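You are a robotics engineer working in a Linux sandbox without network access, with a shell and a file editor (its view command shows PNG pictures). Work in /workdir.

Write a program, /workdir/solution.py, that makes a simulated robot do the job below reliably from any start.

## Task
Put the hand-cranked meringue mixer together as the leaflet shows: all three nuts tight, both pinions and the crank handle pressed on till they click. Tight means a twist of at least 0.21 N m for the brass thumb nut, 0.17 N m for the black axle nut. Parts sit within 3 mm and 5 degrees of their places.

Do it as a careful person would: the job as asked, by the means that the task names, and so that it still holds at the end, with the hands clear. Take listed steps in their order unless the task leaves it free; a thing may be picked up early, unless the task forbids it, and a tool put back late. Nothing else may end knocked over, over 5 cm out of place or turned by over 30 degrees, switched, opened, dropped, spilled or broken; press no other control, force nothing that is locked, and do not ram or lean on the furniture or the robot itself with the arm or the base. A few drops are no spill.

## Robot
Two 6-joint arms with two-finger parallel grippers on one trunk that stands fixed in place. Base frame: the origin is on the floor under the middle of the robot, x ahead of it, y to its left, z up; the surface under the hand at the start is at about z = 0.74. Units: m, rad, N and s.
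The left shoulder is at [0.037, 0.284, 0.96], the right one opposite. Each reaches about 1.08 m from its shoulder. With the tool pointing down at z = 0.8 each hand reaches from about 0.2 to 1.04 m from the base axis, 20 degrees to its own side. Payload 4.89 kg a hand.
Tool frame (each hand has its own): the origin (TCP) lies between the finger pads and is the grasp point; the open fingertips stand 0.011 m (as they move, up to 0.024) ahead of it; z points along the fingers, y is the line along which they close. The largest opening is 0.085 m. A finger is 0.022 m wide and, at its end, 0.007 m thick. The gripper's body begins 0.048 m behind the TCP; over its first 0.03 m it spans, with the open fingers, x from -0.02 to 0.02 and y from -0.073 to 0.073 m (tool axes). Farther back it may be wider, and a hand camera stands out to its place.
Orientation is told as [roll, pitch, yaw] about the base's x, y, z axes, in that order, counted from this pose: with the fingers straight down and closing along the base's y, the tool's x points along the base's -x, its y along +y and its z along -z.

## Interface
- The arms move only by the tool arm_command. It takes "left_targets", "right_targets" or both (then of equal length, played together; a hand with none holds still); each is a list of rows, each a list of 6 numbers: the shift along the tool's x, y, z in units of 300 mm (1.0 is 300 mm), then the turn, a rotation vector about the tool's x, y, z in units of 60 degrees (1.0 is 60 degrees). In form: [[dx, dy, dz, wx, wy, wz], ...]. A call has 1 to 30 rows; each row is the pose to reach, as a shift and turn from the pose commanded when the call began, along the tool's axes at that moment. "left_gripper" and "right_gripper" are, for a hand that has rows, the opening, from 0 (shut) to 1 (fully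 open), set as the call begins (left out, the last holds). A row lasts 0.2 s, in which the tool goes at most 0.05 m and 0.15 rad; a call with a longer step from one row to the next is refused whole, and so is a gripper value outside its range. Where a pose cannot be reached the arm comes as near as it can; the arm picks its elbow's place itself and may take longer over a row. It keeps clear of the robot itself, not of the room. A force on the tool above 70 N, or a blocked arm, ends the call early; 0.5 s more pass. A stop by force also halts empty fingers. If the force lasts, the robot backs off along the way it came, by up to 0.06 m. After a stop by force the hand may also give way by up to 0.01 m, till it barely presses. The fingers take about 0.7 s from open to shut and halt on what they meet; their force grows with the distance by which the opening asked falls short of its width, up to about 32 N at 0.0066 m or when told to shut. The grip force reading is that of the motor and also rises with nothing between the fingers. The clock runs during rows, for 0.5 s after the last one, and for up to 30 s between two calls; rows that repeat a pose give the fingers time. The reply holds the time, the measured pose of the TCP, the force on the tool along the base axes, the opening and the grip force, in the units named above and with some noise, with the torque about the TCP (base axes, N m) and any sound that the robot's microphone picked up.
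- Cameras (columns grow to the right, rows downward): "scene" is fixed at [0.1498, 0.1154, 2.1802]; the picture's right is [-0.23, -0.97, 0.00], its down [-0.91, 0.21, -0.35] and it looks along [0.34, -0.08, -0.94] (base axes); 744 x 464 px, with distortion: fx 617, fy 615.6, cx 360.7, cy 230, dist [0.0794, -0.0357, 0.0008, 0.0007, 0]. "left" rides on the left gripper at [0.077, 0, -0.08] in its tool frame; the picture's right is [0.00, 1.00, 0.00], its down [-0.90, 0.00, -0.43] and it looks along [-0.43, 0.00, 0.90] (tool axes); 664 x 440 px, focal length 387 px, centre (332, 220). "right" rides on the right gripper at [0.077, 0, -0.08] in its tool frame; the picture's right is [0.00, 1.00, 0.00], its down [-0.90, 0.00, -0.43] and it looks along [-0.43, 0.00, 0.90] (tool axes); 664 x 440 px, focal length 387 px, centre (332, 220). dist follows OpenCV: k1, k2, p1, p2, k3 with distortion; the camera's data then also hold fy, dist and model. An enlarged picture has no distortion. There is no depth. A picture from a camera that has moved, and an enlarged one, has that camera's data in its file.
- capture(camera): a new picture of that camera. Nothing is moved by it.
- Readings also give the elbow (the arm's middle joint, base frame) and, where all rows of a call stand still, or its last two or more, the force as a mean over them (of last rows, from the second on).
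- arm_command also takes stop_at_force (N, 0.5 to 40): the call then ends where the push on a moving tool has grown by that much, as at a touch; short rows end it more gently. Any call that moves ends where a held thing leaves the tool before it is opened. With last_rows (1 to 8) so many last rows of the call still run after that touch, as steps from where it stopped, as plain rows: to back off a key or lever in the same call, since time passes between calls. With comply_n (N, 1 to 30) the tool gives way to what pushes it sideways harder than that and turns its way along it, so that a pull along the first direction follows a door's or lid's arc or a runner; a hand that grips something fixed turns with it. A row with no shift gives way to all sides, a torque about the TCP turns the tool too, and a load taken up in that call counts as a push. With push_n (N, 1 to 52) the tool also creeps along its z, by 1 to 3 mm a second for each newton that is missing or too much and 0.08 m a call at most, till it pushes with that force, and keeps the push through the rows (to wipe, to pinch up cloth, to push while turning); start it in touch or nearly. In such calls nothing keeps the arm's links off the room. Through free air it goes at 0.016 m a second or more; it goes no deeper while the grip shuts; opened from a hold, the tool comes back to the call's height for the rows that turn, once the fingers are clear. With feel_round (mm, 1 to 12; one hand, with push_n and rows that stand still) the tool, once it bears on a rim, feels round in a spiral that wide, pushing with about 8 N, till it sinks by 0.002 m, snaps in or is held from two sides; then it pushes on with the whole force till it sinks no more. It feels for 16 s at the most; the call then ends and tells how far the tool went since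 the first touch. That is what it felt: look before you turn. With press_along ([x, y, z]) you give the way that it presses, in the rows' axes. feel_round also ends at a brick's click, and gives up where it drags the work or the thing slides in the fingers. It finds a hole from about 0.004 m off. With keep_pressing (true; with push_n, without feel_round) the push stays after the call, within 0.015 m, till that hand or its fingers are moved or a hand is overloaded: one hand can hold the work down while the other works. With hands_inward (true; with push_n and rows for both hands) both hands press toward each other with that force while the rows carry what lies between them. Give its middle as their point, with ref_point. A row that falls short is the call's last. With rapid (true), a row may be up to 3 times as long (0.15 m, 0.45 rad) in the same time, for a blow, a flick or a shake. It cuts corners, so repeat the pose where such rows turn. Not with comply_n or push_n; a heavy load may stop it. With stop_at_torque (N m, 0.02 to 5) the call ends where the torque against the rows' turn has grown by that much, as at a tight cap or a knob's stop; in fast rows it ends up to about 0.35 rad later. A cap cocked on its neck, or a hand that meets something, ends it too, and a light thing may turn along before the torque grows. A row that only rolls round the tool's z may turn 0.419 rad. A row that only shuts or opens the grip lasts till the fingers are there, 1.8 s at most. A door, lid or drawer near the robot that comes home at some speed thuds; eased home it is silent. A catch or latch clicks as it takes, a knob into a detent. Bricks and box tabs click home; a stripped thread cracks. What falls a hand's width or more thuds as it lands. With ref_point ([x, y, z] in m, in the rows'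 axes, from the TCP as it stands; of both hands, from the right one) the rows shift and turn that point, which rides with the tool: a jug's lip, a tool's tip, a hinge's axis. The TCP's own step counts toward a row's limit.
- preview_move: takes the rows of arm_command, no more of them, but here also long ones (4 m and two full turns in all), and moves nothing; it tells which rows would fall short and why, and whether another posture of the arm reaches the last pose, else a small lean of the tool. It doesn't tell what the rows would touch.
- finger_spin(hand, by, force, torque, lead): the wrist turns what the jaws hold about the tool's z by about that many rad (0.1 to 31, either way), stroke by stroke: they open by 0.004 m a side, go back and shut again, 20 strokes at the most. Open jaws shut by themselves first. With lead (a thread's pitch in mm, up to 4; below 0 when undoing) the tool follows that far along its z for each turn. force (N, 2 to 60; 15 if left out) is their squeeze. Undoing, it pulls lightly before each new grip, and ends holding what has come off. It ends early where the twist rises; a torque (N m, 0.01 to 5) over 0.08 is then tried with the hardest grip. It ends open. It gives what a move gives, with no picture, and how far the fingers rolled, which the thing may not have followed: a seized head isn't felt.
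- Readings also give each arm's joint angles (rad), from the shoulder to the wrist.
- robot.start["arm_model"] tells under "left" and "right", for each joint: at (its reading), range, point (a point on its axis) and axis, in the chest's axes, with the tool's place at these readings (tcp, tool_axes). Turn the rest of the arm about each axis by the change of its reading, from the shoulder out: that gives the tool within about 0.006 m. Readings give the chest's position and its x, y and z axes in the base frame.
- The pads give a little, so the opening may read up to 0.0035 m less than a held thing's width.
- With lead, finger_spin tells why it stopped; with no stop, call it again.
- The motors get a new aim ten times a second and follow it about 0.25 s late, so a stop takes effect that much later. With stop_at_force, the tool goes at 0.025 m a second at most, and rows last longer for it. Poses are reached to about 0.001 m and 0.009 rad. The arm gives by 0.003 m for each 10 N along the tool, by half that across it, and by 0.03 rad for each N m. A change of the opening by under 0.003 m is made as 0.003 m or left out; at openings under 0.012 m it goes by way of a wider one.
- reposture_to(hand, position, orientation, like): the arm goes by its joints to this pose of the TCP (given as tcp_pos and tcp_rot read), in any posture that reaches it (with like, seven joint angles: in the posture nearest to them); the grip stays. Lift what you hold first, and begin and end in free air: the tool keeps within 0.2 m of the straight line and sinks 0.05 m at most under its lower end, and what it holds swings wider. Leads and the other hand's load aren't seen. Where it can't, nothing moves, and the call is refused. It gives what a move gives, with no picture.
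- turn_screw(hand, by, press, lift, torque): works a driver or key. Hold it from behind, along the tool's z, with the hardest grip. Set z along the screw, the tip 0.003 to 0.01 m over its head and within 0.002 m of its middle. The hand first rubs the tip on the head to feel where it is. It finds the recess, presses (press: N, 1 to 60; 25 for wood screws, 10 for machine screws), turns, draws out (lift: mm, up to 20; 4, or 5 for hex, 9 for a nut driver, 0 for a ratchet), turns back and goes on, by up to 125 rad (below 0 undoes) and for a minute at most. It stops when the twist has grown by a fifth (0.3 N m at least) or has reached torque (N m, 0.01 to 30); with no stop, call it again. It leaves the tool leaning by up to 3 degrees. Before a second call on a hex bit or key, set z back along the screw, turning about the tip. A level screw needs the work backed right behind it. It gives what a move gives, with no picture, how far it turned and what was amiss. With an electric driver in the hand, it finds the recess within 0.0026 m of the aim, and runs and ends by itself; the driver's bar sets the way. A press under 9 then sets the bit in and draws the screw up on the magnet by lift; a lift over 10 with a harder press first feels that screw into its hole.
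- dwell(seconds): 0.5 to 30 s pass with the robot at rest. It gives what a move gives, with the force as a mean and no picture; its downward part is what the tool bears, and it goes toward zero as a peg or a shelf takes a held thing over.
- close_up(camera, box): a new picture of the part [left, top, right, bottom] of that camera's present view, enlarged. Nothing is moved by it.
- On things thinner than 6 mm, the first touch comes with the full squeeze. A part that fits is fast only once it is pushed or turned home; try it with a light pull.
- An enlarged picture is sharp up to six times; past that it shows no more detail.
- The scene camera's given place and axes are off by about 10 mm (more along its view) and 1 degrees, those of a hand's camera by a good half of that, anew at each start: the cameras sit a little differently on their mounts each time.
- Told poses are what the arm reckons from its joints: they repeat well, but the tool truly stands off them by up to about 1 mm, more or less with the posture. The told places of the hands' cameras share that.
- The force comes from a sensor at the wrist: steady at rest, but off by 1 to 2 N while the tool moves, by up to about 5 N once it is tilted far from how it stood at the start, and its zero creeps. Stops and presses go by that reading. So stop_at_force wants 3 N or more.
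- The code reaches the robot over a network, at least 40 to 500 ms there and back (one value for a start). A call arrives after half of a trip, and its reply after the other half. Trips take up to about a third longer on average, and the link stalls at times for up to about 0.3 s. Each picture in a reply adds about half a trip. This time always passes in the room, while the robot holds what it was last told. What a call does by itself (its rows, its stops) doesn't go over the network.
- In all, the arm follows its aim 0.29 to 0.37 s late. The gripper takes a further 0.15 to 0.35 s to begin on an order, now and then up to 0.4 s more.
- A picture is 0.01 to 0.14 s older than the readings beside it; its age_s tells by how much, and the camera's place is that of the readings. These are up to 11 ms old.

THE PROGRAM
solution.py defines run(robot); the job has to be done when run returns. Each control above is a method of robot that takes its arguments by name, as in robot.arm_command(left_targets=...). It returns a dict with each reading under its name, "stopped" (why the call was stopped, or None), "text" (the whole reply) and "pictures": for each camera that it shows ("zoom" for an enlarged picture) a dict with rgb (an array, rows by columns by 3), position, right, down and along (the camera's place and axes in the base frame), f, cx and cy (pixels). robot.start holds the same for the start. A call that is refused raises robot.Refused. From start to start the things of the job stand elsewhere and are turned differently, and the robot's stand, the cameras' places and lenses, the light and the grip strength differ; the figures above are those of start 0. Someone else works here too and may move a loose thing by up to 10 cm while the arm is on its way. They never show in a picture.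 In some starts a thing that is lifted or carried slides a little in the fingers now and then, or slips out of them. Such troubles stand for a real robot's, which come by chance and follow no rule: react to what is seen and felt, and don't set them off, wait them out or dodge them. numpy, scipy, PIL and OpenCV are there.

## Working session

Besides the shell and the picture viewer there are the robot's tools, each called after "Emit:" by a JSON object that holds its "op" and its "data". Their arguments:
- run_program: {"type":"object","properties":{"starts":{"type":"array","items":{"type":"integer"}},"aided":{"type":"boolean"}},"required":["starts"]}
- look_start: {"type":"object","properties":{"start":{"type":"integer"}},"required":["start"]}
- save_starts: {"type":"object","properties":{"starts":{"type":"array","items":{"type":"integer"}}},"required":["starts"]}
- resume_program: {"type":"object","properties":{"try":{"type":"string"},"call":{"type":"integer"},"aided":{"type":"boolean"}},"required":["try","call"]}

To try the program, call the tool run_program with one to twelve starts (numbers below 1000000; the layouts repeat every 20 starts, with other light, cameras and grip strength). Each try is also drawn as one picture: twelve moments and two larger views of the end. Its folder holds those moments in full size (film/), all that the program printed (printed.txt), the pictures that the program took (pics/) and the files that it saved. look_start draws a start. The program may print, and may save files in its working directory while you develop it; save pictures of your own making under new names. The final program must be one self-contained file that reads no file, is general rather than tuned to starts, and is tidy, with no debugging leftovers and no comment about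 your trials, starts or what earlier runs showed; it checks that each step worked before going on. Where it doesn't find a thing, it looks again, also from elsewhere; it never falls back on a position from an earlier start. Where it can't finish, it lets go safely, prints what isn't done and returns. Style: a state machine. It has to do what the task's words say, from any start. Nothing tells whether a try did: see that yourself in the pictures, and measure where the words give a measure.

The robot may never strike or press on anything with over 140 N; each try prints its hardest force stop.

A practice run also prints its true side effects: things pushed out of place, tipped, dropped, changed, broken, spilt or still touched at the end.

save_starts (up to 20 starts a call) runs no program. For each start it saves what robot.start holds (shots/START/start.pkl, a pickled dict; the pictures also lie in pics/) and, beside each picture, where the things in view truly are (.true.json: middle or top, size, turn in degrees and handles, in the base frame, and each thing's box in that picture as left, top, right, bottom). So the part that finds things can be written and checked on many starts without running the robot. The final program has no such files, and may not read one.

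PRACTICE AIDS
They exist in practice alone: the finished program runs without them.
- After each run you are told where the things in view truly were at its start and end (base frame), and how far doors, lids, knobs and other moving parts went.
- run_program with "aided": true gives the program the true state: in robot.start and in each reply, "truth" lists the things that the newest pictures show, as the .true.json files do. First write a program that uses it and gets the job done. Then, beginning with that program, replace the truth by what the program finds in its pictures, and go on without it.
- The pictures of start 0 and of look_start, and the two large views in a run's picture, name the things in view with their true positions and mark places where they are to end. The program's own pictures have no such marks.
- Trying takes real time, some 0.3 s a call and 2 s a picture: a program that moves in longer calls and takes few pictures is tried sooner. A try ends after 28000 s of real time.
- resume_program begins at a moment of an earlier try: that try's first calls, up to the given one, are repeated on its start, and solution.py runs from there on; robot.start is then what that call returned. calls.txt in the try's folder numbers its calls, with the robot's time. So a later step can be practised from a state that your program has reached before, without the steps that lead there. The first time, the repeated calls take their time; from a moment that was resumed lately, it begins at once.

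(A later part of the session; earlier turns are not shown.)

```bash
cd /workdir && wc -l dev/s[0-9]_*.py && cat dev/build.sh && ls runs | tail -20
```

```text
   111 dev/s0_head.py
   180 dev/s1_arm.py
    94 dev/s2_cam.py
   168 dev/s3_shape.py
    53 dev/s4_parts.py
   153 dev/s5_fit.py
   322 dev/s6_find.py
   559 dev/s7_plan.py
   539 dev/s8_job.py
  2179 total
#!/bin/bash
# build.sh [extra files...]: sections + extras -> solution.py
cd /workdir; cat dev/s[0-9]_*.py "$@" > solution.py; cat dev/s[0-9]_*.py > dev/lib.py; python3 -m py_compile solution.py
014_start57
014_start62
014_start69
015_start43
015_start44
015_start46
015_start53
015_start58
015_start60
015_start89
016_start58
017_start58
018_start58
019_start48
019_start51
019_start59
019_start63
019_start70
019_start76
019_start82
```

```bash
cd /workdir && cat dev/s8_job.py
```

```text
# ---------------------------------------------------------------- the job

@dataclass(frozen=True)
class Step:
    """A part's way onto its host (mm): it meets its guide at entry above the seat and stops at rest above it."""
    kind: str
    host: int
    seat: tuple
    entry: float
    rest: float = 0.0
    torque: float = 0.0
    lead: float = 0.0
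    pressed: bool = False


# Hosts are counted as the mixer grows: the stand is 0, the first step's part 1.
STAND, BRIDGE, BEATERS, GEAR = 0, 3, (6, 7), 11
STEPS = (
    Step("ring", STAND, (0, 0, 16), 6),
    Step("bowl", STAND, (0, 0, 22), 10),
    Step("bridge", STAND, (0, 0, 102), 20),
    *(Step("thumb nut", STAND, (0, y, 110), 12, 8.2, torque=0.36, lead=1.25) for y in (-POST, POST)),
    *(Step("beater", BRIDGE, (0, y, -70), 78) for y in (SOCKET, -SOCKET)),
    *(Step("pinion", beater, (0, 0, 87.5), 11, 1.7, pressed=True) for beater in BEATERS),
    Step("spacer", BRIDGE, (AXLE, 0, 8), 48),
    Step("gear", BRIDGE, (AXLE, 0, 21), 35),
    Step("washer", BRIDGE, (AXLE, 0, 44), 12),
    Step("cap nut", BRIDGE, (AXLE, 0, 47), 9, 6.6, torque=0.3, lead=1.0),
    Step("handle", GEAR, (CRANK, 0, 8), 20, 1.6, pressed=True),
)
TABLE = 0.74
HOVER = 0.045
PATIENCE, SEARCHES = 14, 8
TURNS_A_CALL = 2.7


def tour(hand, offset):
    """Tool poses from which one camera sees its half of the table and, aslant, the leaflet."""
    poses = []
    for yaw, lean, distance, target in ((0, -0.7, 0.42, (0.85, 0, 0.14)), (-0.9, -0.3, 0.4, (0.8, 0, 0.04)),
                                        (-1.5, 0, 0.38, (0.74, 0, 0.04)), (0, 0, 0.36, (0.78, 0, 0.04)),
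                                        (0.9, -0.3, 0.38, (0.78, -0.03 * hand.side, 0.04)),
                                        (0, -0.35, 0.42, (0.82, 0, 0.06))):
        R = tool_axes(yaw * hand.side, lean)
        line = R @ CAMERA_ON_TOOL.R @ (0, -np.sin(0.1), np.cos(0.1))
        poses.append(Pose(Z * TABLE + target - line * distance - R @ CAMERA_ON_TOOL.p, R))
    for x, y in ((0.76, 0.34), (0.63, 0.18), (0.5, 0.36), (0.37, 0.2)):
        poses.append(Pose((x, y * hand.side, TABLE + 0.3), tool_axes()))
    return [Pose(pose.p + offset[:3], turn(Z * offset[3]) @ pose.R) for pose in poses]


class State(Enum):
    SURVEY = auto()
    FIND = auto()
    PICK = auto()
    CARRY = auto()
    SEAT = auto()
    SET_DOWN = auto()
    CHECK = auto()
    TIGHTEN = auto()
    PRESS = auto()
    ADVANCE = auto()
    RECOVER = auto()
    GIVE_UP = auto()
    PARK = auto()
    END = auto()


class Job:
    """The state machine: each state is the method of its name, and returns the next state."""

    def __init__(self, robot):
        readings = dict(robot.start)
        self.hands = [Hand(robot, name, readings) for name in ("left", "right")]
        self.hand, self.bench = self.hands[0], Bench(TABLE)
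        self.done = self.surveys = self.troubles = self.searches = self.attempts = 0
        self.part = self.grasp = self.trouble = None
        self.lost = True
        self.random = np.random.default_rng(0)

    def run(self):
        state = State.SURVEY
        while state is not State.END:
            try:
                state = getattr(self, state.name.lower())()
            except (Trouble, cv2.error, ValueError) as trouble:
                self.trouble, self.troubles = trouble, self.troubles + 1
                state = State.RECOVER if self.troubles <= PATIENCE else State.GIVE_UP

    # ------------------------------------------------------------ what the states share

    @property
    def step(self):
        return STEPS[self.done]

    @property
    def host(self):
        return self.bench.mixer[self.step.host]

    @property
    def placed(self):
        return len(self.bench.mixer) > self.done + 1

    def seat_pose(self, above=0.0):
        """The present step's seat, or a pose so many mm above it."""
        pose = self.host.pose
        return Pose(pose(np.array(self.step.seat) * MM) + Z * above * MM, standing(pose).R)

    def height(self):
        """How far the part in the fingers is above the place where it comes to rest."""
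        return (self.hand.carried.pose.p - self.seat_pose(self.step.rest).p)[2]

    def obstacles(self, without=None):
        return Obstacles(self.hand, self.bench, [t for t in self.bench.things if t is not without])

    def use(self, hand):
        """Changes to a hand; the other one gets out of its way."""
        if hand is not self.hand:
            self.travel(parking(self.hand))
            self.hand = hand

    def travel(self, goal, gently=False):
        """Goes round what is known to a pose; gently, it feels along the last leg, allowing for the sensor's drift."""
        hand = self.hand
        legs = self.obstacles().route(goal, hand.load, 0.022 if hand.load else 0.04)
        last = legs.pop() + [goal] if gently else []
        reply = hand.play(sum(legs, []) + [goal] * (0 if gently else 1))
        if last and not (reply and reply["stopped"]):
            drift = 5 * angle_between(hand.pose.axis, goal.axis) + 2 * norm(rotvec(goal.R @ hand.pose.R.T))
            reply = hand.play(last, stop_at_force=7 + min(drift, 10))
        self.check_load()
        if reply["stopped"]:
            raise Lost(f"the {hand.name} hand was stopped on its way: {reply['stopped']}")
        if norm(hand.pose.p - goal.p) > 0.008:
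            raise Trouble(f"the {hand.name} hand did not get to {goal.p.round(3)}")

    def check_load(self):
        hand = self.hand
        if hand.load and hand.opening < max(0.4 * GRIPS[hand.load.kind].width - 1, 0.7) * MM:
            kind, hand.load = hand.load.kind, None
            raise Lost(f"the {kind} slipped out of the fingers")

    def sight(self, point=None, radius=1.0):
        return Sight(self.hand.look(point, radius), self.hand.tone)

    def screens(self, sights, point, radius, without):
        eyes = [sight.view.camera.p for sight in sights]
        return self.bench.screens(eyes, point, radius, [without]) + [self.hand.carried] * bool(self.hand.load)

    def look_again(self, thing, spring, point=None, radius=None):
        """A new fit of a thing that should be where it is thought to be."""
        point = thing.heart if point is None else point
        radius = radius or thing.shape.paint_reach + 0.008
        sight = self.sight(point, radius)
        return refit(thing.kind, thing.pose, sight, self.screens([sight], point, 1.5 * radius, thing), spring)

    def look_at_load(self):
        """Measures how the part lies in the fingers, unless it is only being moved out of a tight place."""
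        hand, part = self.hand, self.hand.carried
        if crosswise(hand.taken):
            return
        sight = self.sight(part.heart, part.shape.paint_reach + 0.006)
        tool = sight.view.tool
        fit = fit_in_hand(part.kind, tool @ hand.taken, sight)
        if not fit.as_expected:
            raise Askew(f"cannot make out how the {part.kind} lies in the fingers")
        hand.load.pose = tool.inv @ fit.pose
        slid = norm(hand.load.heart - hand.taken(part.shape.heart))
        if slid > 3 * MM or hand.load.pose.axis @ hand.taken.axis < 0.997:
            hand.taken = hand.load.pose

    def look_at_host(self):
        """Measures where the part's guide is; where the fingers hide it, the mixer's frame tells."""
        guide, frame = self.seat_pose(min(self.step.entry, 20)).p, self.bench.mixer[min(self.step.host, BRIDGE)]
        for thing, point, radius in ((self.host, guide, max(0.045, 1.4 * SHAPES[self.step.kind].paint_reach)),
                                     (frame, frame.heart, 0.115)):
            loose = {"beater": (0.02, 0.02, 0.01), "gear": (0.01, 0.01, 0.2)}.get(thing.kind, (0.002, 0.002, 0.03))
            spring = stiffness((0.003, 0.003, 0.0005), loose, lever=thing.heart - thing.pose.p)
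            fit = self.look_again(thing, spring, point, radius)
            if fit.as_expected and fit.count > 30:
                if thing.kind in ("stand", "bridge"):
                    self.bench.move_mixer(thing.pose, fit.pose)
                else:
                    thing.pose = fit.pose
                return
        raise Lost(f"the {self.host.kind} is not where it was")

    def look_at_crank(self):
        """Sees where the crank pin is, since the gear is free to go round."""
        gear = self.bench.mixer[GEAR]
        self.hand.grip(FULL_OPENING)
        if poses := lookouts(self.bench, self.hand, gear):
            self.travel(poses[0])
            fit = self.look_again(gear, stiffness((0.002, 0.002, 0.0005), (0.01, 0.01, 0.1)))
            gear.pose = fit.pose if fit.as_expected else gear.pose

    def sits(self, pose):
        """Whether a part at this pose is on its seat, or no higher than where it comes to rest."""
        step, seat, heart = self.step, self.seat_pose(), SHAPES[self.step.kind].heart
        off, tilt = (pose(heart) - seat(heart)) / MM, 0.06 if step.kind in ("ring", "bowl") else 0.13
        turned = step.kind == "bridge" and angle_between(pose.R[:, 0], seat.R[:, 0]) > tilt
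        return norm(off[:2]) < 2.8 and -3.5 < off[2] < step.rest + 3 and pose.axis[2] > np.cos(tilt) and not turned

    def let_go(self):
        """Opens the fingers and draws them back, clear of the part."""
        hand, part = self.hand, self.hand.carried
        hand.grip(max(release_opening(part.kind), hand.opening + 8 * MM))
        hand.load, self.part = None, Thing(part.kind, part.shape, part.pose, 1 * MM)
        self.bench.loose.append(self.part)
        self.withdraw(self.part)

    def withdraw(self, thing):
        hand = self.hand
        behind = -hand.pose.inv(thing.points)[:, 2].min() if thing.kind != "bridge" else 0.0
        hand.retreat(max(HOVER, behind + fingertip(hand.opening) + 0.012), (-hand.pose.axis, Z))

    def come_down_on(self, thing, tip, opening):
        """Brings the upright tool down over a part of the mixer till the fingertips are at this point."""
        obstacles = self.obstacles(thing)
        tools = [Pose(tip + Z * fingertip(opening), tool_axes(yaw)) for yaw in np.arange(-4, 5) * np.pi / 8]
        tool = min(tools, key=lambda t: obstacles.crowding(t, opening) + 3 * yaw_cost(t.R))
        self.hand.grip(opening)
        self.travel(tool.shifted(Z * 0.025), gently=True)
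        self.hand.move(tool.shifted(Z * 0.02))
        return tool

    # ------------------------------------------------------------ the states

    def survey(self):
        """Looks the whole table over with both cameras, which the first round also calibrates."""
        bench, carrier = self.bench, self.hand
        self.searches += 1
        if self.searches > SEARCHES:
            return State.GIVE_UP
        offset = self.random.uniform(-1, 1, 4) * (0.04, 0.06, 0.02, 0.4) * bool(self.surveys)
        self.surveys += 1
        if self.surveys == 1:
            self.hand = self.hands[1]
        views, features = [], []
        for hand in sorted(self.hands, key=lambda h: h is not carrier):
            self.use(hand)
            if not hand.load:
                hand.grip(FULL_OPENING)
            taken = []
            for pose in tour(hand, offset):
                if self.obstacles().can_reach(pose, hand.load):
                    self.travel(pose)
                    taken.append((hand.look(), hand.carried))
            if bench.leaflet is None:
                features.append(hand.calibrate([view for view, _ in taken]))
            views += [(hand, view, load) for view, load in taken]
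        if features:
            bench.leaflet = find_leaflet(np.concatenate(features), TABLE)
        sights = [Sight(view, hand.tone, [bench.leaflet] + [load] * bool(load)) for hand, view, load in views]
        if features:
            bench.find_edges(sights)
        waiting = STEPS[len(bench.mixer[1:]) + bool(carrier.load):]
        seat = self.seat_pose(self.step.rest).p[2] if bench.mixer else bench.table
        bench.take_stock(sights, [step.kind for step in waiting], seat)
        self.lost = False
        if carrier.load:
            self.use(carrier)
        return self.resume()

    def resume(self):
        if self.hand.load:
            return State.CARRY
        if not self.placed:
            return State.FIND
        return State.TIGHTEN if self.step.torque else State.PRESS if self.step.pressed else State.ADVANCE

    def find(self):
        """Looks closely at the next part and its neighbours from two sides, and chooses a grasp."""
        bench, kind = self.bench, self.step.kind
        parts = sorted((t for t in bench.loose if t.kind == kind), key=lambda t: (t is not self.part, -t.pose.axis[2]))
        if not parts:
            raise Lost(f"no {kind} is to be seen")
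        if self.step.host == GEAR:
            self.look_at_crank()
        part = self.part = parts[-1] if self.troubles % 3 == 2 else parts[0]
        side = part.heart[1] - bench.mixer[STAND].pose.p[1] + 0.06 * self.hand.side
        hands = sorted(self.hands, key=lambda hand: -hand.side * side)
        hand, poses = next(((h, p) for h in hands if (p := lookouts(bench, h, part))), (None, None))
        if hand is None:
            bench.refuted.append((kind, part.heart))
            raise Lost(f"there is no place to see the {kind} from")
        self.use(hand)
        hand.grip(FULL_OPENING)
        sights = {thing: [] for thing in (*bench.neighbours(part), part)}
        for pose in poses:
            self.travel(pose)
            for thing in sights:
                sights[thing].append(self.sight(thing.heart, thing.shape.paint_reach + 0.014))
        for thing, pair in sights.items():
            screens = self.screens(pair, thing.heart, thing.shape.paint_reach, thing)
            fit = recognise(thing.kind, thing.pose, pair, screens)
            if fit and fit.sound:
                thing.pose, thing.margin = fit.pose, 0.8 * MM
            elif thing is part:
                bench.refuted.append((kind, part.heart))
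                raise Lost(f"the {kind} is not where it was")
        if GRIPS[kind].reversible and part.pose.axis[2] < 0:
            part.pose = part.pose @ Pose(Z * part.shape.height, turn(X * np.pi))
        if self.sits(part.pose):
            return self.accept(part.pose)
        return self.choose_grasp(sorted(hands, key=lambda h: h is not hand))

    def choose_grasp(self, hands):
        plans, step = [], self.step
        self.attempts += 1
        if self.attempts % 5 == 0:
            raise Trouble(f"the {step.kind} has been taken up several times to no avail")
        for hand in hands:
            spots = self.bench.free_spots(hand, self.part, self.part.heart)
            cost, grasp = plan_grasp(self.bench, hand, self.part, self.seat_pose(step.rest + 1.5), step.entry * MM,
                                     spots, lambda: self.random.uniform(0, 0.4 * self.troubles))
            plans.append((cost + 1.5 * len(plans), hand, grasp))
            if cost < 3:
                break
        cost, hand, self.grasp = min(plans, key=lambda plan: plan[0])
        if cost == np.inf:
            raise Lost(f"there is no room to grasp the {step.kind}")
        self.use(hand)
        return State.PICK

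    def pick(self):
        """Looks once more from just above the part, takes it and lifts it clear."""
        hand, part, grasp, grip = self.hand, self.part, self.grasp, GRIPS[self.part.kind]
        back = -grasp.tool.axis * HOVER
        hand.grip(grasp.opening)
        self.travel(grasp.tool.shifted(back), gently=True)
        fit = self.look_again(part, stiffness(0.002, (0.03, 0.03, 0.03), lever=part.heart - part.pose.p))
        moved = fit.pose(part.shape.heart) - part.heart
        if not fit.as_expected or norm(moved) > 5 * MM:
            raise Trouble(f"the {part.kind} has moved")
        tool = grasp.tool.shifted(moved * (1, 1, 0))
        hand.move(tool.shifted(back * 0.9), rest=1)
        touched = hand.move(tool, step=0.005, stop_at_force=5)["stopped"]
        if (tool.p - hand.pose.p) @ tool.axis > 3 * MM:
            raise Trouble(f"the fingers met something on their way to the {part.kind}")
        short = grasp.held.p[2] - fingertip(grasp.width)
        if grip.thin and short > 0 and not touched:
            hand.shift(tool.axis * (short + 4 * MM), step=0.001, stop_at_force=4)
        elif touched and not grip.thin:
            hand.shift(-tool.axis * 0.8 * MM, rest=1)
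        held = hand.pose.inv @ tool @ grasp.held
        hand.grip(grasp.width - 2.5 * MM if grip.thin else 0)
        if not -5.5 * MM < hand.opening - grasp.width < 4.5 * MM and not crosswise(held):
            hand.grip(grasp.opening)
            raise Trouble(f"the fingers did not shut on the {part.kind} as they should")
        centred, tipping = held.shifted(Y * (grasp.held.p - held.p)), turn(X * np.sign(held.p[1]) * grip.flare)
        hand.taken = centred.turned_about(Z * pad_middle(hand.opening), tipping)
        hand.load = Thing(part.kind, part.shape, hand.taken)
        self.bench.loose.remove(part)
        hand.shift(Z * (0.05 if part.kind == "beater" else 0.03), step=0.008, rest=3, opening=0)
        self.check_load()
        self.look_at_load()
        return State.CARRY

    def carry(self):
        """Brings the part over its seat and lines it up by what the camera shows of both."""
        hand, step = self.hand, self.step
        cost, tool = onto_seat(self.obstacles(), hand.load, self.seat_pose(step.rest + 1.5), step.entry * MM)
        if cost == np.inf:
            return State.SET_DOWN
        self.travel(tool.shifted(Z * (step.entry - step.rest + 11) * MM), gently=True)
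        for _ in range(5):
            self.look_at_load()
            self.look_at_host()
            tool = lined_up(hand.pose, hand.load, self.seat_pose(step.entry + 12))
            if norm((tool.p - hand.pose.p)[:2]) < 1.5 * MM and norm(rotvec(tool.R @ hand.pose.R.T)) < 0.025:
                return State.SEAT
            if onto_seat(self.obstacles(), hand.load, self.seat_pose(step.rest + 1.5), step.entry * MM)[0] == np.inf:
                return State.SET_DOWN
            self.travel(tool)
        raise Trouble(f"the {step.kind} does not line up with its seat")

    def seat(self):
        """Lowers the part till it bears, feeling for the way in where it catches, and lets go."""
        hand, step = self.hand, self.step
        hand.snaps = 0
        hand.move(lined_up(hand.pose, hand.load, self.seat_pose(step.entry + 4)), step=0.004)
        hand.move(lined_up(hand.pose, hand.load, self.seat_pose(step.entry + 3)))
        slack = min(4.5, 0.55 * (step.entry - step.rest))
        for force, feel in ((4, 0), (7, 0), (6, 3), (9, 0), (6, 5)):
            if feel:
                down = [float(v) for v in -Z @ hand.pose.R]
                felt = hand.play([hand.pose] * 2, push_n=9, feel_round=feel, press_along=down)["stopped"] or ""
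                slack += 1.5 * ("two sides" in felt)
            hand.shift(-Z * (self.height() + 4 * MM), step=0.003, stop_at_force=force)
            self.check_load()
            if force == 7 and self.height() > slack * MM:
                with suppress(Askew):
                    self.look_at_load()
            if self.height() < slack * MM:
                self.let_go()
                return State.CHECK
        raise Trouble(f"the {step.kind} sticks {self.height() / MM:.0f} mm above its seat")

    def set_down(self):
        """Stands the part on a bare place, to take it anew."""
        hand = self.hand
        spots = self.bench.free_spots(hand, hand.load, hand.carried.heart)
        tool = onto_table(self.obstacles(), hand.load, spots)[1]
        if tool is None:
            raise Trouble(f"there is no room to set the {hand.load.kind} down")
        ground = (tool @ hand.load.pose)(hand.load.shape.corners)[:, 2].min()
        self.travel(tool.shifted(Z * 0.025), gently=True)
        if not isinstance(self.trouble, Askew):
            self.look_at_load()
        self.trouble = None
        hand.move(resting(hand.pose.R, hand.load, hand.carried.heart, ground + 0.008), step=0.01)
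        hand.shift(-Z * 0.025, step=0.002, stop_at_force=4)
        self.let_go()
        return State.SURVEY if self.lost else State.FIND

    def check(self):
        """Looks whether the part has stayed on its seat; in doubt, and for the bowl's tilt, it takes two views."""
        part, step = self.part, self.step
        part.pose = Pose(self.seat_pose(step.rest).p, standing(part.pose).R)
        if part.kind == "bowl":
            return State.FIND
        fit = self.look_again(part, stiffness((0.001, 0.001, 0.003), (0.05, 0.05, 0.1), lever=part.heart - part.pose.p))
        return self.accept(fit.pose) if fit.sound and self.sits(fit.pose) else State.FIND

    def accept(self, pose):
        """Counts the part as one of the mixer's."""
        part, seat = self.part, self.seat_pose(self.step.rest)
        part.pose, part.margin = Pose(seat.p, seat.R if part.kind == "bridge" else standing(pose).R), 0.5 * MM
        self.bench.loose.remove(part)
        self.bench.mixer.append(part)
        return self.resume()

    def tighten(self):
        """Spins the nut down till the twist is reached, and looks whether it is down."""
        hand, step, nut = self.hand, self.step, self.bench.mixer[-1]
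        opening = release_opening(step.kind)
        reach_on_shutting = fingertip(GRIPS[step.kind].width * MM) - fingertip(opening)
        tool = self.come_down_on(nut, nut.pose.p + Z * (4 * MM + reach_on_shutting), opening)
        if hand.move(tool, step=0.004, stop_at_force=5)["stopped"]:
            raise Lost(f"the fingers met something on their way to the {step.kind}")
        thread = nut.pose.p[2] - self.seat_pose().p[2]
        for calls in range(1, 7):
            reply = hand.call("finger_spin", hand=hand.name, by=25, force=15, torque=step.torque, lead=step.lead)
            if reply["stopped"]:
                break
            sunk = min(calls * TURNS_A_CALL * step.lead * MM, thread)
            hand.move(Pose(tool.p - Z * sunk, hand.pose.R), step=0.004, stop_at_force=5)
        self.withdraw(nut)
        height = self.measure_height(nut)
        if "torque asked" not in (reply["stopped"] or "") or height > 0.6 * step.rest * MM:
            raise Trouble(f"the {step.kind} is not tight")
        return State.ADVANCE

    def press(self):
        """Presses the part on with the fingertips, harder and harder till it clicks."""
        hand, part = self.hand, self.bench.mixer[-1]
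        if not hand.snaps:
            tool = self.come_down_on(part, part.pose(Z * part.shape.height), 0.011 if part.kind == "pinion" else 0.0)
            if not hand.move(tool.shifted(-Z * 0.009), step=0.003, stop_at_force=4)["stopped"]:
                self.unseat()
            for force in (12, 20, 28, 36, 44, 52):
                if not hand.snaps:
                    hand.play([hand.pose] * 8, push_n=force)
            hand.shift(Z * 0.012, step=0.004, rest=0)
            hand.grip(0.04)
            self.withdraw(part)
        if self.measure_height(part) > 4.5 * MM or not hand.snaps:
            raise Trouble(f"the {part.kind} has not clicked on")
        return State.ADVANCE

    def measure_height(self, part):
        """How far the part that was placed last is above its seat."""
        self.look_at_host()
        part.pose = Pose(self.seat_pose().p, part.pose.R)
        fit = self.look_again(part, stiffness((0.0004, 0.0004, 0.005), (0.02, 0.02, 0.3)))
        if not fit.as_expected:
            self.unseat()
        part.pose = Pose([*part.pose.p[:2], max(fit.pose.p[2], part.pose.p[2])], standing(fit.pose).R)
        return part.pose.p[2] - self.seat_pose().p[2]

    def unseat(self):
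        """The part that was placed last has gone from its seat, and counts as loose again."""
        self.bench.loose.append(self.bench.mixer.pop())
        raise Trouble(f"the {self.step.kind} is no longer on its seat")

    def advance(self):
        """Goes on to the next step."""
        self.done, self.part = self.done + 1, None
        self.troubles = self.searches = self.attempts = 0
        return State.FIND if self.done < len(STEPS) else State.PARK

    def recover(self):
        """Backs out into free air and takes the step up again; a load is set down rather than taken on a survey."""
        print(f"Trying again: {self.trouble}.")
        with suppress(Trouble):
            self.back_out()
        self.use(next((hand for hand in self.hands if hand.load), self.hand))
        was_lost, self.lost = self.lost, self.lost or isinstance(self.trouble, Lost)
        if self.hand.load and not was_lost and (isinstance(self.trouble, (Lost, Askew)) or self.troubles % 3 == 0):
            return State.SET_DOWN
        return State.SURVEY if self.lost else self.resume()

    def back_out(self):
        hand = self.hand
        if not hand.load and hand.pose.p[2] < self.bench.table + 0.25:
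            hand.retreat(HOVER, (-hand.pose.axis, Z))
        near = [t for t in self.bench.mixer if norm((t.points - hand.pose.p)[:, :2]).min() < 0.08]
        top = max([t.points[:, 2].max() for t in near], default=self.bench.table + BOARD)
        lowest = hand.carried.points[:, 2].min() if hand.load else hand.pose.p[2] - 0.03
        if lowest < top + 0.015:
            hand.retreat(top + 0.02 - lowest, [Z])

    def give_up(self):
        """Sets down what is held and tells what is left."""
        print(f"Giving up: {self.trouble}.")
        print("Not done: " + ", ".join(step.kind for step in STEPS[self.done:]) + ".")
        with suppress(Trouble):
            self.back_out()
        for hand in self.hands:
            if hand.load:
                with suppress(Trouble):
                    self.use(hand)
                    self.set_down()
        return State.PARK

    def park(self):
        for self.hand in sorted(self.hands, key=lambda hand: hand is not self.hand):
            with suppress(Trouble):
                self.travel(parking(self.hand))
        if self.done == len(STEPS):
            print("The mixer is assembled.")
        return State.END


def run(robot):
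    Job(robot).run()
```

```bash
cd /workdir && cat dev/s7_plan.py | sed -n 1,300p
```

```text
# ---------------------------------------------------------------- the work place

RIM = 0.035
SEARCH_ORDER = ("bridge", "bowl", "ring", "gear", "beater", "handle", "thumb nut", "pinion", "cap nut", "spacer",
                "washer")


def standing(pose):
    """The pose with its tilt taken out."""
    return Pose(pose.p, turn(Z * heading(pose.R[:, 0])))


class Bench:
    """What is known to be on the table: fittings, the mixer so far (the stand first) and loose parts."""

    def __init__(self, table):
        self.table, self.leaflet, self.area = table, None, np.array([(0.2, -0.85), (1.12, 0.85)])
        self.fittings, self.mixer, self.loose, self.bare = [], [], [], np.zeros((0, 3))
        self.refuted = []

    @property
    def things(self):
        return [thing for thing in (self.leaflet, *self.fittings, *self.mixer, *self.loose) if thing]

    def screens(self, eyes, target, radius, without=()):
        """The things that may stand between a camera and a ball round the target."""
        def between(thing):
            points = thing.points[::3] - target
            for line in (unit(eye - target) for eye in eyes):
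                if np.any((points @ line > -radius / 2) & (norm(np.cross(points, line)) < radius)):
                    return True
            return False
        return [t for t in self.things if t.kind not in ("board", "leaflet") and t not in without and between(t)]

    def move_mixer(self, old, new):
        """Shifts and turns the whole mixer as one of its places went from old to new."""
        change = standing(new) @ standing(old).inv
        for thing in self.mixer:
            thing.pose = change @ thing.pose

    def find_edges(self, sights):
        """How far the table top reaches; there may be walls beyond."""
        grid = level_grid(*self.area, self.table, 0.005)
        wood = cv2.morphologyEx(np.uint8(plan_view(sights, "wood", grid) > 0.6), cv2.MORPH_OPEN, np.ones((9, 9)))
        if not wood.any():
            raise Lost("the table is not to be seen")
        seen = grid[wood > 0, :2]
        self.area = np.array([(self.area[0, 0], seen[:, 1].min()), seen.max(0)])

    def take_stock(self, sights, wanted, seat):
        """Finds the stand, the boards and the wanted loose parts; one may also be on its seat, at that height."""
        self.loose = []
        self.find_stand(sights)
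        self.find_boards(sights)
        for kind in SEARCH_ORDER:
            for ground in self.grounds() + [seat] * (kind in wanted[:1]):
                missing = wanted.count(kind) - sum(thing.kind == kind for thing in self.loose)
                if missing:
                    self.loose += self.find_parts(kind, missing, sights, ground)
        grid = level_grid((0.32, -0.56), (0.8, 0.56), self.table, 0.01)
        wood = cv2.erode(cv2.blur(plan_view(sights, "wood", grid), (3, 3)), np.ones((9, 9)), borderValue=0)
        tops = [t.pose(level_grid((-0.1, -0.1), (0.11, 0.11), BOARD, 0.02)) for t in self.fittings if t.kind == "board"]
        self.bare = np.concatenate([grid[::2, ::2][wood[::2, ::2] > 0.5], *(top.reshape(-1, 3) for top in tops)])

    def grounds(self):
        """Heights that a loose part may rest on: the table and the boards, then the ledges of the mixer."""
        ledges = {"bowl": 6, "bridge": 8, "gear": 8}
        return [self.table + BOARD / 2] + [t.pose.p[2] + ledges[t.kind] * MM for t in self.mixer if t.kind in ledges]

    def find_stand(self, sights):
        """Finds the stand where it was or where its colour shows; the rest of the mixer goes along with it."""
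        shape, fits = SHAPES["stand"], []
        spotted = [pose for _, pose in spot("stand", sights, self.table, *self.area)[:2]]
        spotted = [pose if pose.R[0, 0] > 0 else pose.spun(np.pi) for pose in spotted]
        for guess in [thing.pose for thing in self.mixer[:1]] + spotted:
            change = standing(guess) @ standing(self.mixer[0].pose).inv if self.mixer else None
            screens = [Thing(t.kind, t.shape, change @ t.pose) for t in self.mixer[1:]]
            evidence = [Evidence(s.view, None, screens) for s in best_sights(sights, guess(shape.corners), 4)]
            prior = guess, stiffness(0.01, (0.003, 0.003, 0.1))
            fits.append(fit_shape(shape, guess, evidence, (8, 5, 3, 2, 1.2), prior))
        fit = max(fits, key=lambda f: f.merit, default=None)
        if fit is None or fit.support < 0.5:
            raise Lost("the stand is not to be seen")
        self.mixer = self.mixer or [Thing("stand", shape, standing(fit.pose), 0.5 * MM)]
        self.move_mixer(self.mixer[0].pose, fit.pose)
        self.table = float(fit.pose.p[2])

    def find_boards(self, sights):
        """The two boards as the largest patches of pine; one of them carries the beaters' cups."""
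        pine = np.uint8(plan_view(sights, "pine", level_grid(*self.area, self.table + BOARD)) > 0.5)
        patches = cv2.findContours(cv2.morphologyEx(pine, cv2.MORPH_OPEN, np.ones((3, 3))), cv2.RETR_EXTERNAL,
                                   cv2.CHAIN_APPROX_SIMPLE)[0]
        self.fittings, cups = [], []
        for patch in sorted(patches, key=cv2.contourArea)[-2:]:
            middle, _, angle = cv2.minAreaRect(np.float32(patch[:, 0, ::-1] * CELL + self.area[0]))
            pose = Pose([*middle, self.table], turn(Z * wrap(np.radians(angle), np.pi / 2)))
            self.fittings.append(Thing("board", SHAPES["board"], pose, 0.5 * MM))
            cups.append([self.fit_cup(Pose(pose(at)), sights) for at in CUPS])
        for fit in max(cups, key=lambda pair: pair[0].support + pair[1].support, default=[]):
            self.fittings.append(Thing("cup", SHAPES["cup"], fit.pose, 1 * MM))

    @staticmethod
    def fit_cup(pose, sights):
        evidence = [Evidence(s.view) for s in best_sights(sights, pose(SHAPES["cup"].corners), 3)]
        return fit_shape(SHAPES["cup"], pose, evidence, (4, 3, 2), (pose, stiffness((0.003, 0.003, 0.0005), 0.002)))

    def find_parts(self, kind, count, sights, ground):
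        """The count likeliest parts of a kind; places that a close look has refuted come last."""
        shape, found, colour = SHAPES[kind], [], COLOUR_OF[kind]
        for score, guess in spot(kind, sights, ground, self.area[0] + RIM, self.area[1] - RIM)[:count + 4]:
            if score < 0.2 or sum(worth > 0.75 + 0.5 * score for worth, _ in found) >= count:
                break
            if self.taken(guess(shape.heart), colour, [thing for _, thing in found]):
                continue
            views = best_sights(sights, guess(shape.paint[::10]), 3)
            screens = self.screens([s.view.camera.p for s in views], guess(shape.heart), shape.paint_reach)
            fit = recognise(kind, guess, views, screens, 1)
            if fit and fit.likely and fit.pose(shape.corners)[:, 2].min() > self.table - 7 * MM:
                thing = Thing(kind, shape, fit.pose, 2.5 * MM)
                refuted = sum(k == kind and norm(place - thing.heart) < 0.015 for k, place in self.refuted)
                found.append((fit.support + 0.5 * score - 0.4 * refuted, thing))
        parts = []
        for _, thing in sorted(found, key=lambda f: -f[0]):
            if len(parts) < count and not self.taken(thing.heart, colour, parts):
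                parts.append(thing)
        return parts

    def taken(self, point, colour, more):
        """Whether a known thing of a like colour is already there."""
        alike = {"brown": ("brown", "copper", "red")}.get(colour, (colour,))
        return any(norm(t.points - point).min() < 9 * MM or norm(t.heart - point) < 0.05 * (t.kind == "bowl")
                   for t in self.things + more if COLOUR_OF.get(t.kind) in alike)

    def neighbours(self, part):
        """Small loose parts close to this one that have only been seen from afar."""
        return [t for t in self.loose if t is not part and t.margin > 1 * MM and t.shape.paint_reach < 0.03
                and norm(part.points - t.heart).min() < t.shape.paint_reach + 0.03]

    def free_spots(self, hand, part, near):
        """Bare places with room for the part: roomy ones, close to a point and to the hand, come first."""
        others = np.concatenate([t.points[::7, :2] for t in self.things if t is not part and t.kind != "board"])
        rooms = np.array([norm(others - place[:2]).min() for place in self.bare]) - part.shape.paint_reach
        costs = (norm(self.bare[:, :2] - near[:2]) + 0.7 * norm(self.bare[:, :2] - (0.55, 0.25 * hand.side))
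                 - 2 * np.minimum(rooms, 0.12))
        spots = []
        for k in np.argsort(costs):
            if rooms[k] > 0.04 and all(norm(self.bare[k] - other) > 0.07 for other in spots):
                spots.append(self.bare[k])
        return spots[:6]


# ---------------------------------------------------------------- keeping clear

FAR = 0.02
CEILING = 1.1
MAP = 0.01


def gripper_boxes(opening, shut):
    """Low and high corners, in x, |y| and z of the tool, of boxes round the gripper as it shuts."""
    half, tip = opening / 2 / MM, fingertip(shut) / MM
    return np.moveaxis(np.array([
        [(-11, shut / 2 / MM, tip - 38), (11, half + 7.5, tip)], [(-8, half, tip - 45), (8, half + 13.5, tip - 6)],
        [(-19, half - 2, tip - 62), (19, half + 33, tip - 36)], [(-9, half, -50), (9, max(60, half + 33), -28)],
        [(-20, -9, -100), (20, 73, -47)], [(-38, -9, -190), (38, 38, -100)],
        [(-55, -9, -120), (0, 17, -78)], [(0, -9, -125), (99, 16, -82)]], np.float32) * MM, 1, 0)


def box_distance(points, low, high):
    outside = np.maximum(low - points, points - high)
    return norm(np.maximum(outside, 0)) + np.minimum(outside.max(-1), 0)


def cheapest_path(risk, levels, first, last):
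    """The cells from first to last across a map, where each step costs by its length and risk and by its climb."""
    cells = np.arange(risk.size).reshape(risk.shape)
    pairs = [(cells[:-1], cells[1:], 1), (cells[:, :-1], cells[:, 1:], 1),
             (cells[:-1, :-1], cells[1:, 1:], 1.4), (cells[:-1, 1:], cells[1:, :-1], 1.4)]
    a, b, lengths = np.concatenate([[p.ravel(), q.ravel(), np.full(p.size, length)] for p, q, length in pairs], 1)
    a, b = a.astype(int), b.astype(int)
    costs = lengths * (risk.flat[a] + risk.flat[b]) / 2 + np.abs(levels[a] - levels[b])
    before = dijkstra(sparse.csr_matrix((costs, (a, b)), (risk.size,) * 2), False, last, True)[1]
    path = [first]
    while path[-1] != last:
        path.append(before[path[-1]])
    return path


def parking(hand):
    return Pose([0.36, hand.side * 0.4, 1.02], tool_axes())


class Obstacles:
    """The things that one arm has to keep clear of."""

    def __init__(self, hand, bench, things):
        self.hand, self.table = hand, bench.table
        self.bowls = [thing.pose.p for thing in things if thing.kind == "bowl"]
        self.inward = np.array([Z, -X, Y, -Y])
        low, high = bench.area[0] + 0.01, bench.area[1] - 0.01
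        self.bounds = np.array([bench.table, -high[0], low[1], -high[1]])
        clouds = [thing.points for thing in things] or [np.full((1, 3), 9.0)]
        self.points = np.concatenate(clouds).astype(np.float32)
        self.owners = np.repeat(np.arange(len(clouds)), [len(cloud) for cloud in clouds])
        self.margins = np.array([thing.margin for thing in things] or [0])
        self.tall = self.points[self.points[:, 2] > self.table + 0.012][::5]

    def gaps(self, tool, opening, shut=None, load=None):
        """The gripper's and its load's distance to each thing and to table and walls, then the arm's to all."""
        low, high = gripper_boxes(opening, opening if shut is None else shut)
        local = (self.points - np.float32(tool.p)) @ np.float32(tool.R)
        folded = np.column_stack([local[:, 0], np.abs(local[:, 1]), local[:, 2]])
        near = np.all((folded > low.min(0) - FAR) & (folded < high.max(0) + FAR), 1)
        gaps = np.full(len(self.margins), FAR)
        np.minimum.at(gaps, self.owners[near], box_distance(folded[near, None], low, high).min(1))
        ways = (self.inward @ tool.R)[:, None]
        extents = np.minimum(low * ways, high * ways)[..., ::2].sum(2) - high[:, 1] * np.abs(ways[..., 1])
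        inmost = self.inward @ tool.p + extents.min(1)
        if load:
            inside = load.pose.inv(local)
            if load.kind != "bridge":
                inside[:, 0], inside[:, 1] = norm(inside[:, :2]), 0
            near = np.all((inside > load.shape.low - FAR) & (inside < load.shape.high + FAR), 1)
            np.minimum.at(gaps, self.owners[near], box_distance(inside[near], load.shape.low, load.shape.high))
            inmost = np.minimum(inmost, ((tool @ load.pose)(load.shape.corners) @ self.inward.T).min(0))
        return np.append(gaps - self.margins, [min(*(inmost - self.bounds), FAR), self.arm_gap(tool)])

    def arm_gap(self, tool):
        solved = self.hand.linkage.solve(tool, 0.02)
        if solved is None or abs(solved[0]) > self.hand.linkage.roll_limit - 0.15:
            return -1.0
        elbow, forearm_end, knuckle, wrist, _, forward = solved[1]
        links = [(tool.p - tool.axis * 0.17, wrist - tool.axis * 0.02), (knuckle, wrist + forward * 0.02),
                 (knuckle, forearm_end), (forearm_end, elbow)]
        other_hand = parking(self.hand).p[:2] * (1, -1)
        gaps = [wrist[0] - 0.27, norm(wrist[:2] - other_hand) - 0.25]
        for start, end in links:
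            along = np.clip((self.tall - start) @ (end - start) / norm(end - start) ** 2, 0, 1)
            gaps.append(norm(self.tall - start - along[:, None] * (end - start)).min(initial=1) - 0.065)
            gaps.append((np.array([start, end]) @ self.inward.T - self.bounds - (0.075, 0.055, 0.055, 0.055)).min())
        return min(FAR, *gaps)

    def crowding(self, *arguments):
        """A cost that grows as the gaps close, and is infinite at a touch."""
        gaps = self.gaps(*arguments)
        return np.inf if gaps.min() < 0.3 * MM else float(2 * np.sum(np.maximum(1 - gaps / (9 * MM), 0) ** 2))

    def can_reach(self, goal, load):
        with suppress(Trouble):
            return self.gaps(goal, self.hand.opening, None, load).min() > 0.012 and bool(self.route(goal, load))
        return False

    def overhead(self, pose, height):
        """A pose within reach over this one; if need be, upright and nearer to the robot."""
        upright, home = swing(pose.axis, -Z) @ pose.R, unit((self.hand.linkage.base - pose.p) * (1, 1, 0))
        options = [Pose([*pose.p[:2], height] + home * pull, R)
                   for pull, R in ((0, pose.R), (0, upright), (0.06, upright), (0.12, upright))]
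        return next((option for option in options if self.arm_gap(option) > 0.005), options[0])

    def floor(self, corner, size, turns, load):
        """For each cell of a map, the lowest height at which the tool and its load clear all, turned in these ways."""
        ground = np.full(size, self.table)
        cells = np.round((self.points[:, :2] - corner) / MAP).astype(int)
        inside = np.all((cells >= 0) & (cells < size), 1)
        np.maximum.at(ground, tuple(cells[inside].T), self.points[inside, 2])
        boxes = [np.mgrid[tuple(slice(a, b, 9j) for a, b in zip(*box))].reshape(3, -1).T
                 for box in zip(*gripper_boxes(self.hand.opening, self.hand.opening))]
        body = np.concatenate([box * (1, s, 1) for box in boxes for s in (1, -1)] + [load.points])
        body = np.concatenate([body @ R.T for R in turns])
        half = int(np.abs(body[:, :2]).max() / MAP) + 1
        hang = np.full((2 * half + 1,) * 2, -1.0)
        np.maximum.at(hang, tuple(half - np.round(body[:, :2] / MAP).astype(int).T), -body[:, 2])
        return ndimage.grey_dilation(ndimage.grey_dilation(ground, 5), structure=hang, mode="nearest")

    def low_ways(self, start, goal, load):
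        """Corners of ways on which a load would not fall far, nor into the bowl, turning evenly, late or early."""
        turning = self.hand.line(start, Pose(start.p, goal.R)) or self.hand.line(Pose(goal.p, start.R), goal)
        if turning is None:
            return
        turns = [start.R] + [pose.R for pose in turning]
        corner = np.minimum(start.p, goal.p)[:2] - 0.3
        size = tuple(np.ceil((np.abs(goal.p - start.p)[:2] + 0.6) / MAP).astype(int))
        floor = self.floor(corner, size, turns[::2] + [goal.R], load).ravel()
        places = corner + MAP * np.indices(size).reshape(2, -1).T
        risk = 1 + (floor - floor.min()) / 0.05 + 9 * (places[:, 0] < 0.38)
        for bowl in self.bowls:
            risk += 8 * (norm(places + (goal.R @ load.heart - bowl)[:2]) < 0.07)
        first, last = (np.argmin(norm(places - pose.p[:2])) for pose in (start, goal))
        path = cheapest_path(risk.reshape(size), 2 * floor / MAP, first, last)
        way = ndimage.uniform_filter1d(places[path], 3, axis=0, mode="nearest")
        way[0], way[-1] = start.p[:2], goal.p[:2]
        heights = ndimage.maximum_filter1d(floor[path], 3) + 0.018
        heights[[0, -1]] = np.maximum(heights[[0, -1]], (start.p[2], goal.p[2]))
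        heights = np.minimum(np.maximum.accumulate(heights), np.maximum.accumulate(heights[::-1])[::-1])
        blend = Slerp(np.linspace(0, 1, len(turns)), Rotation.from_matrix(turns))
        stops = (*range(0, len(way) - 1, 2), len(way) - 1)
        for power in (1, 5, 0.3):
            yield [Pose([*way[k], heights[max(k - 2, 0):k + 3].max()],
```

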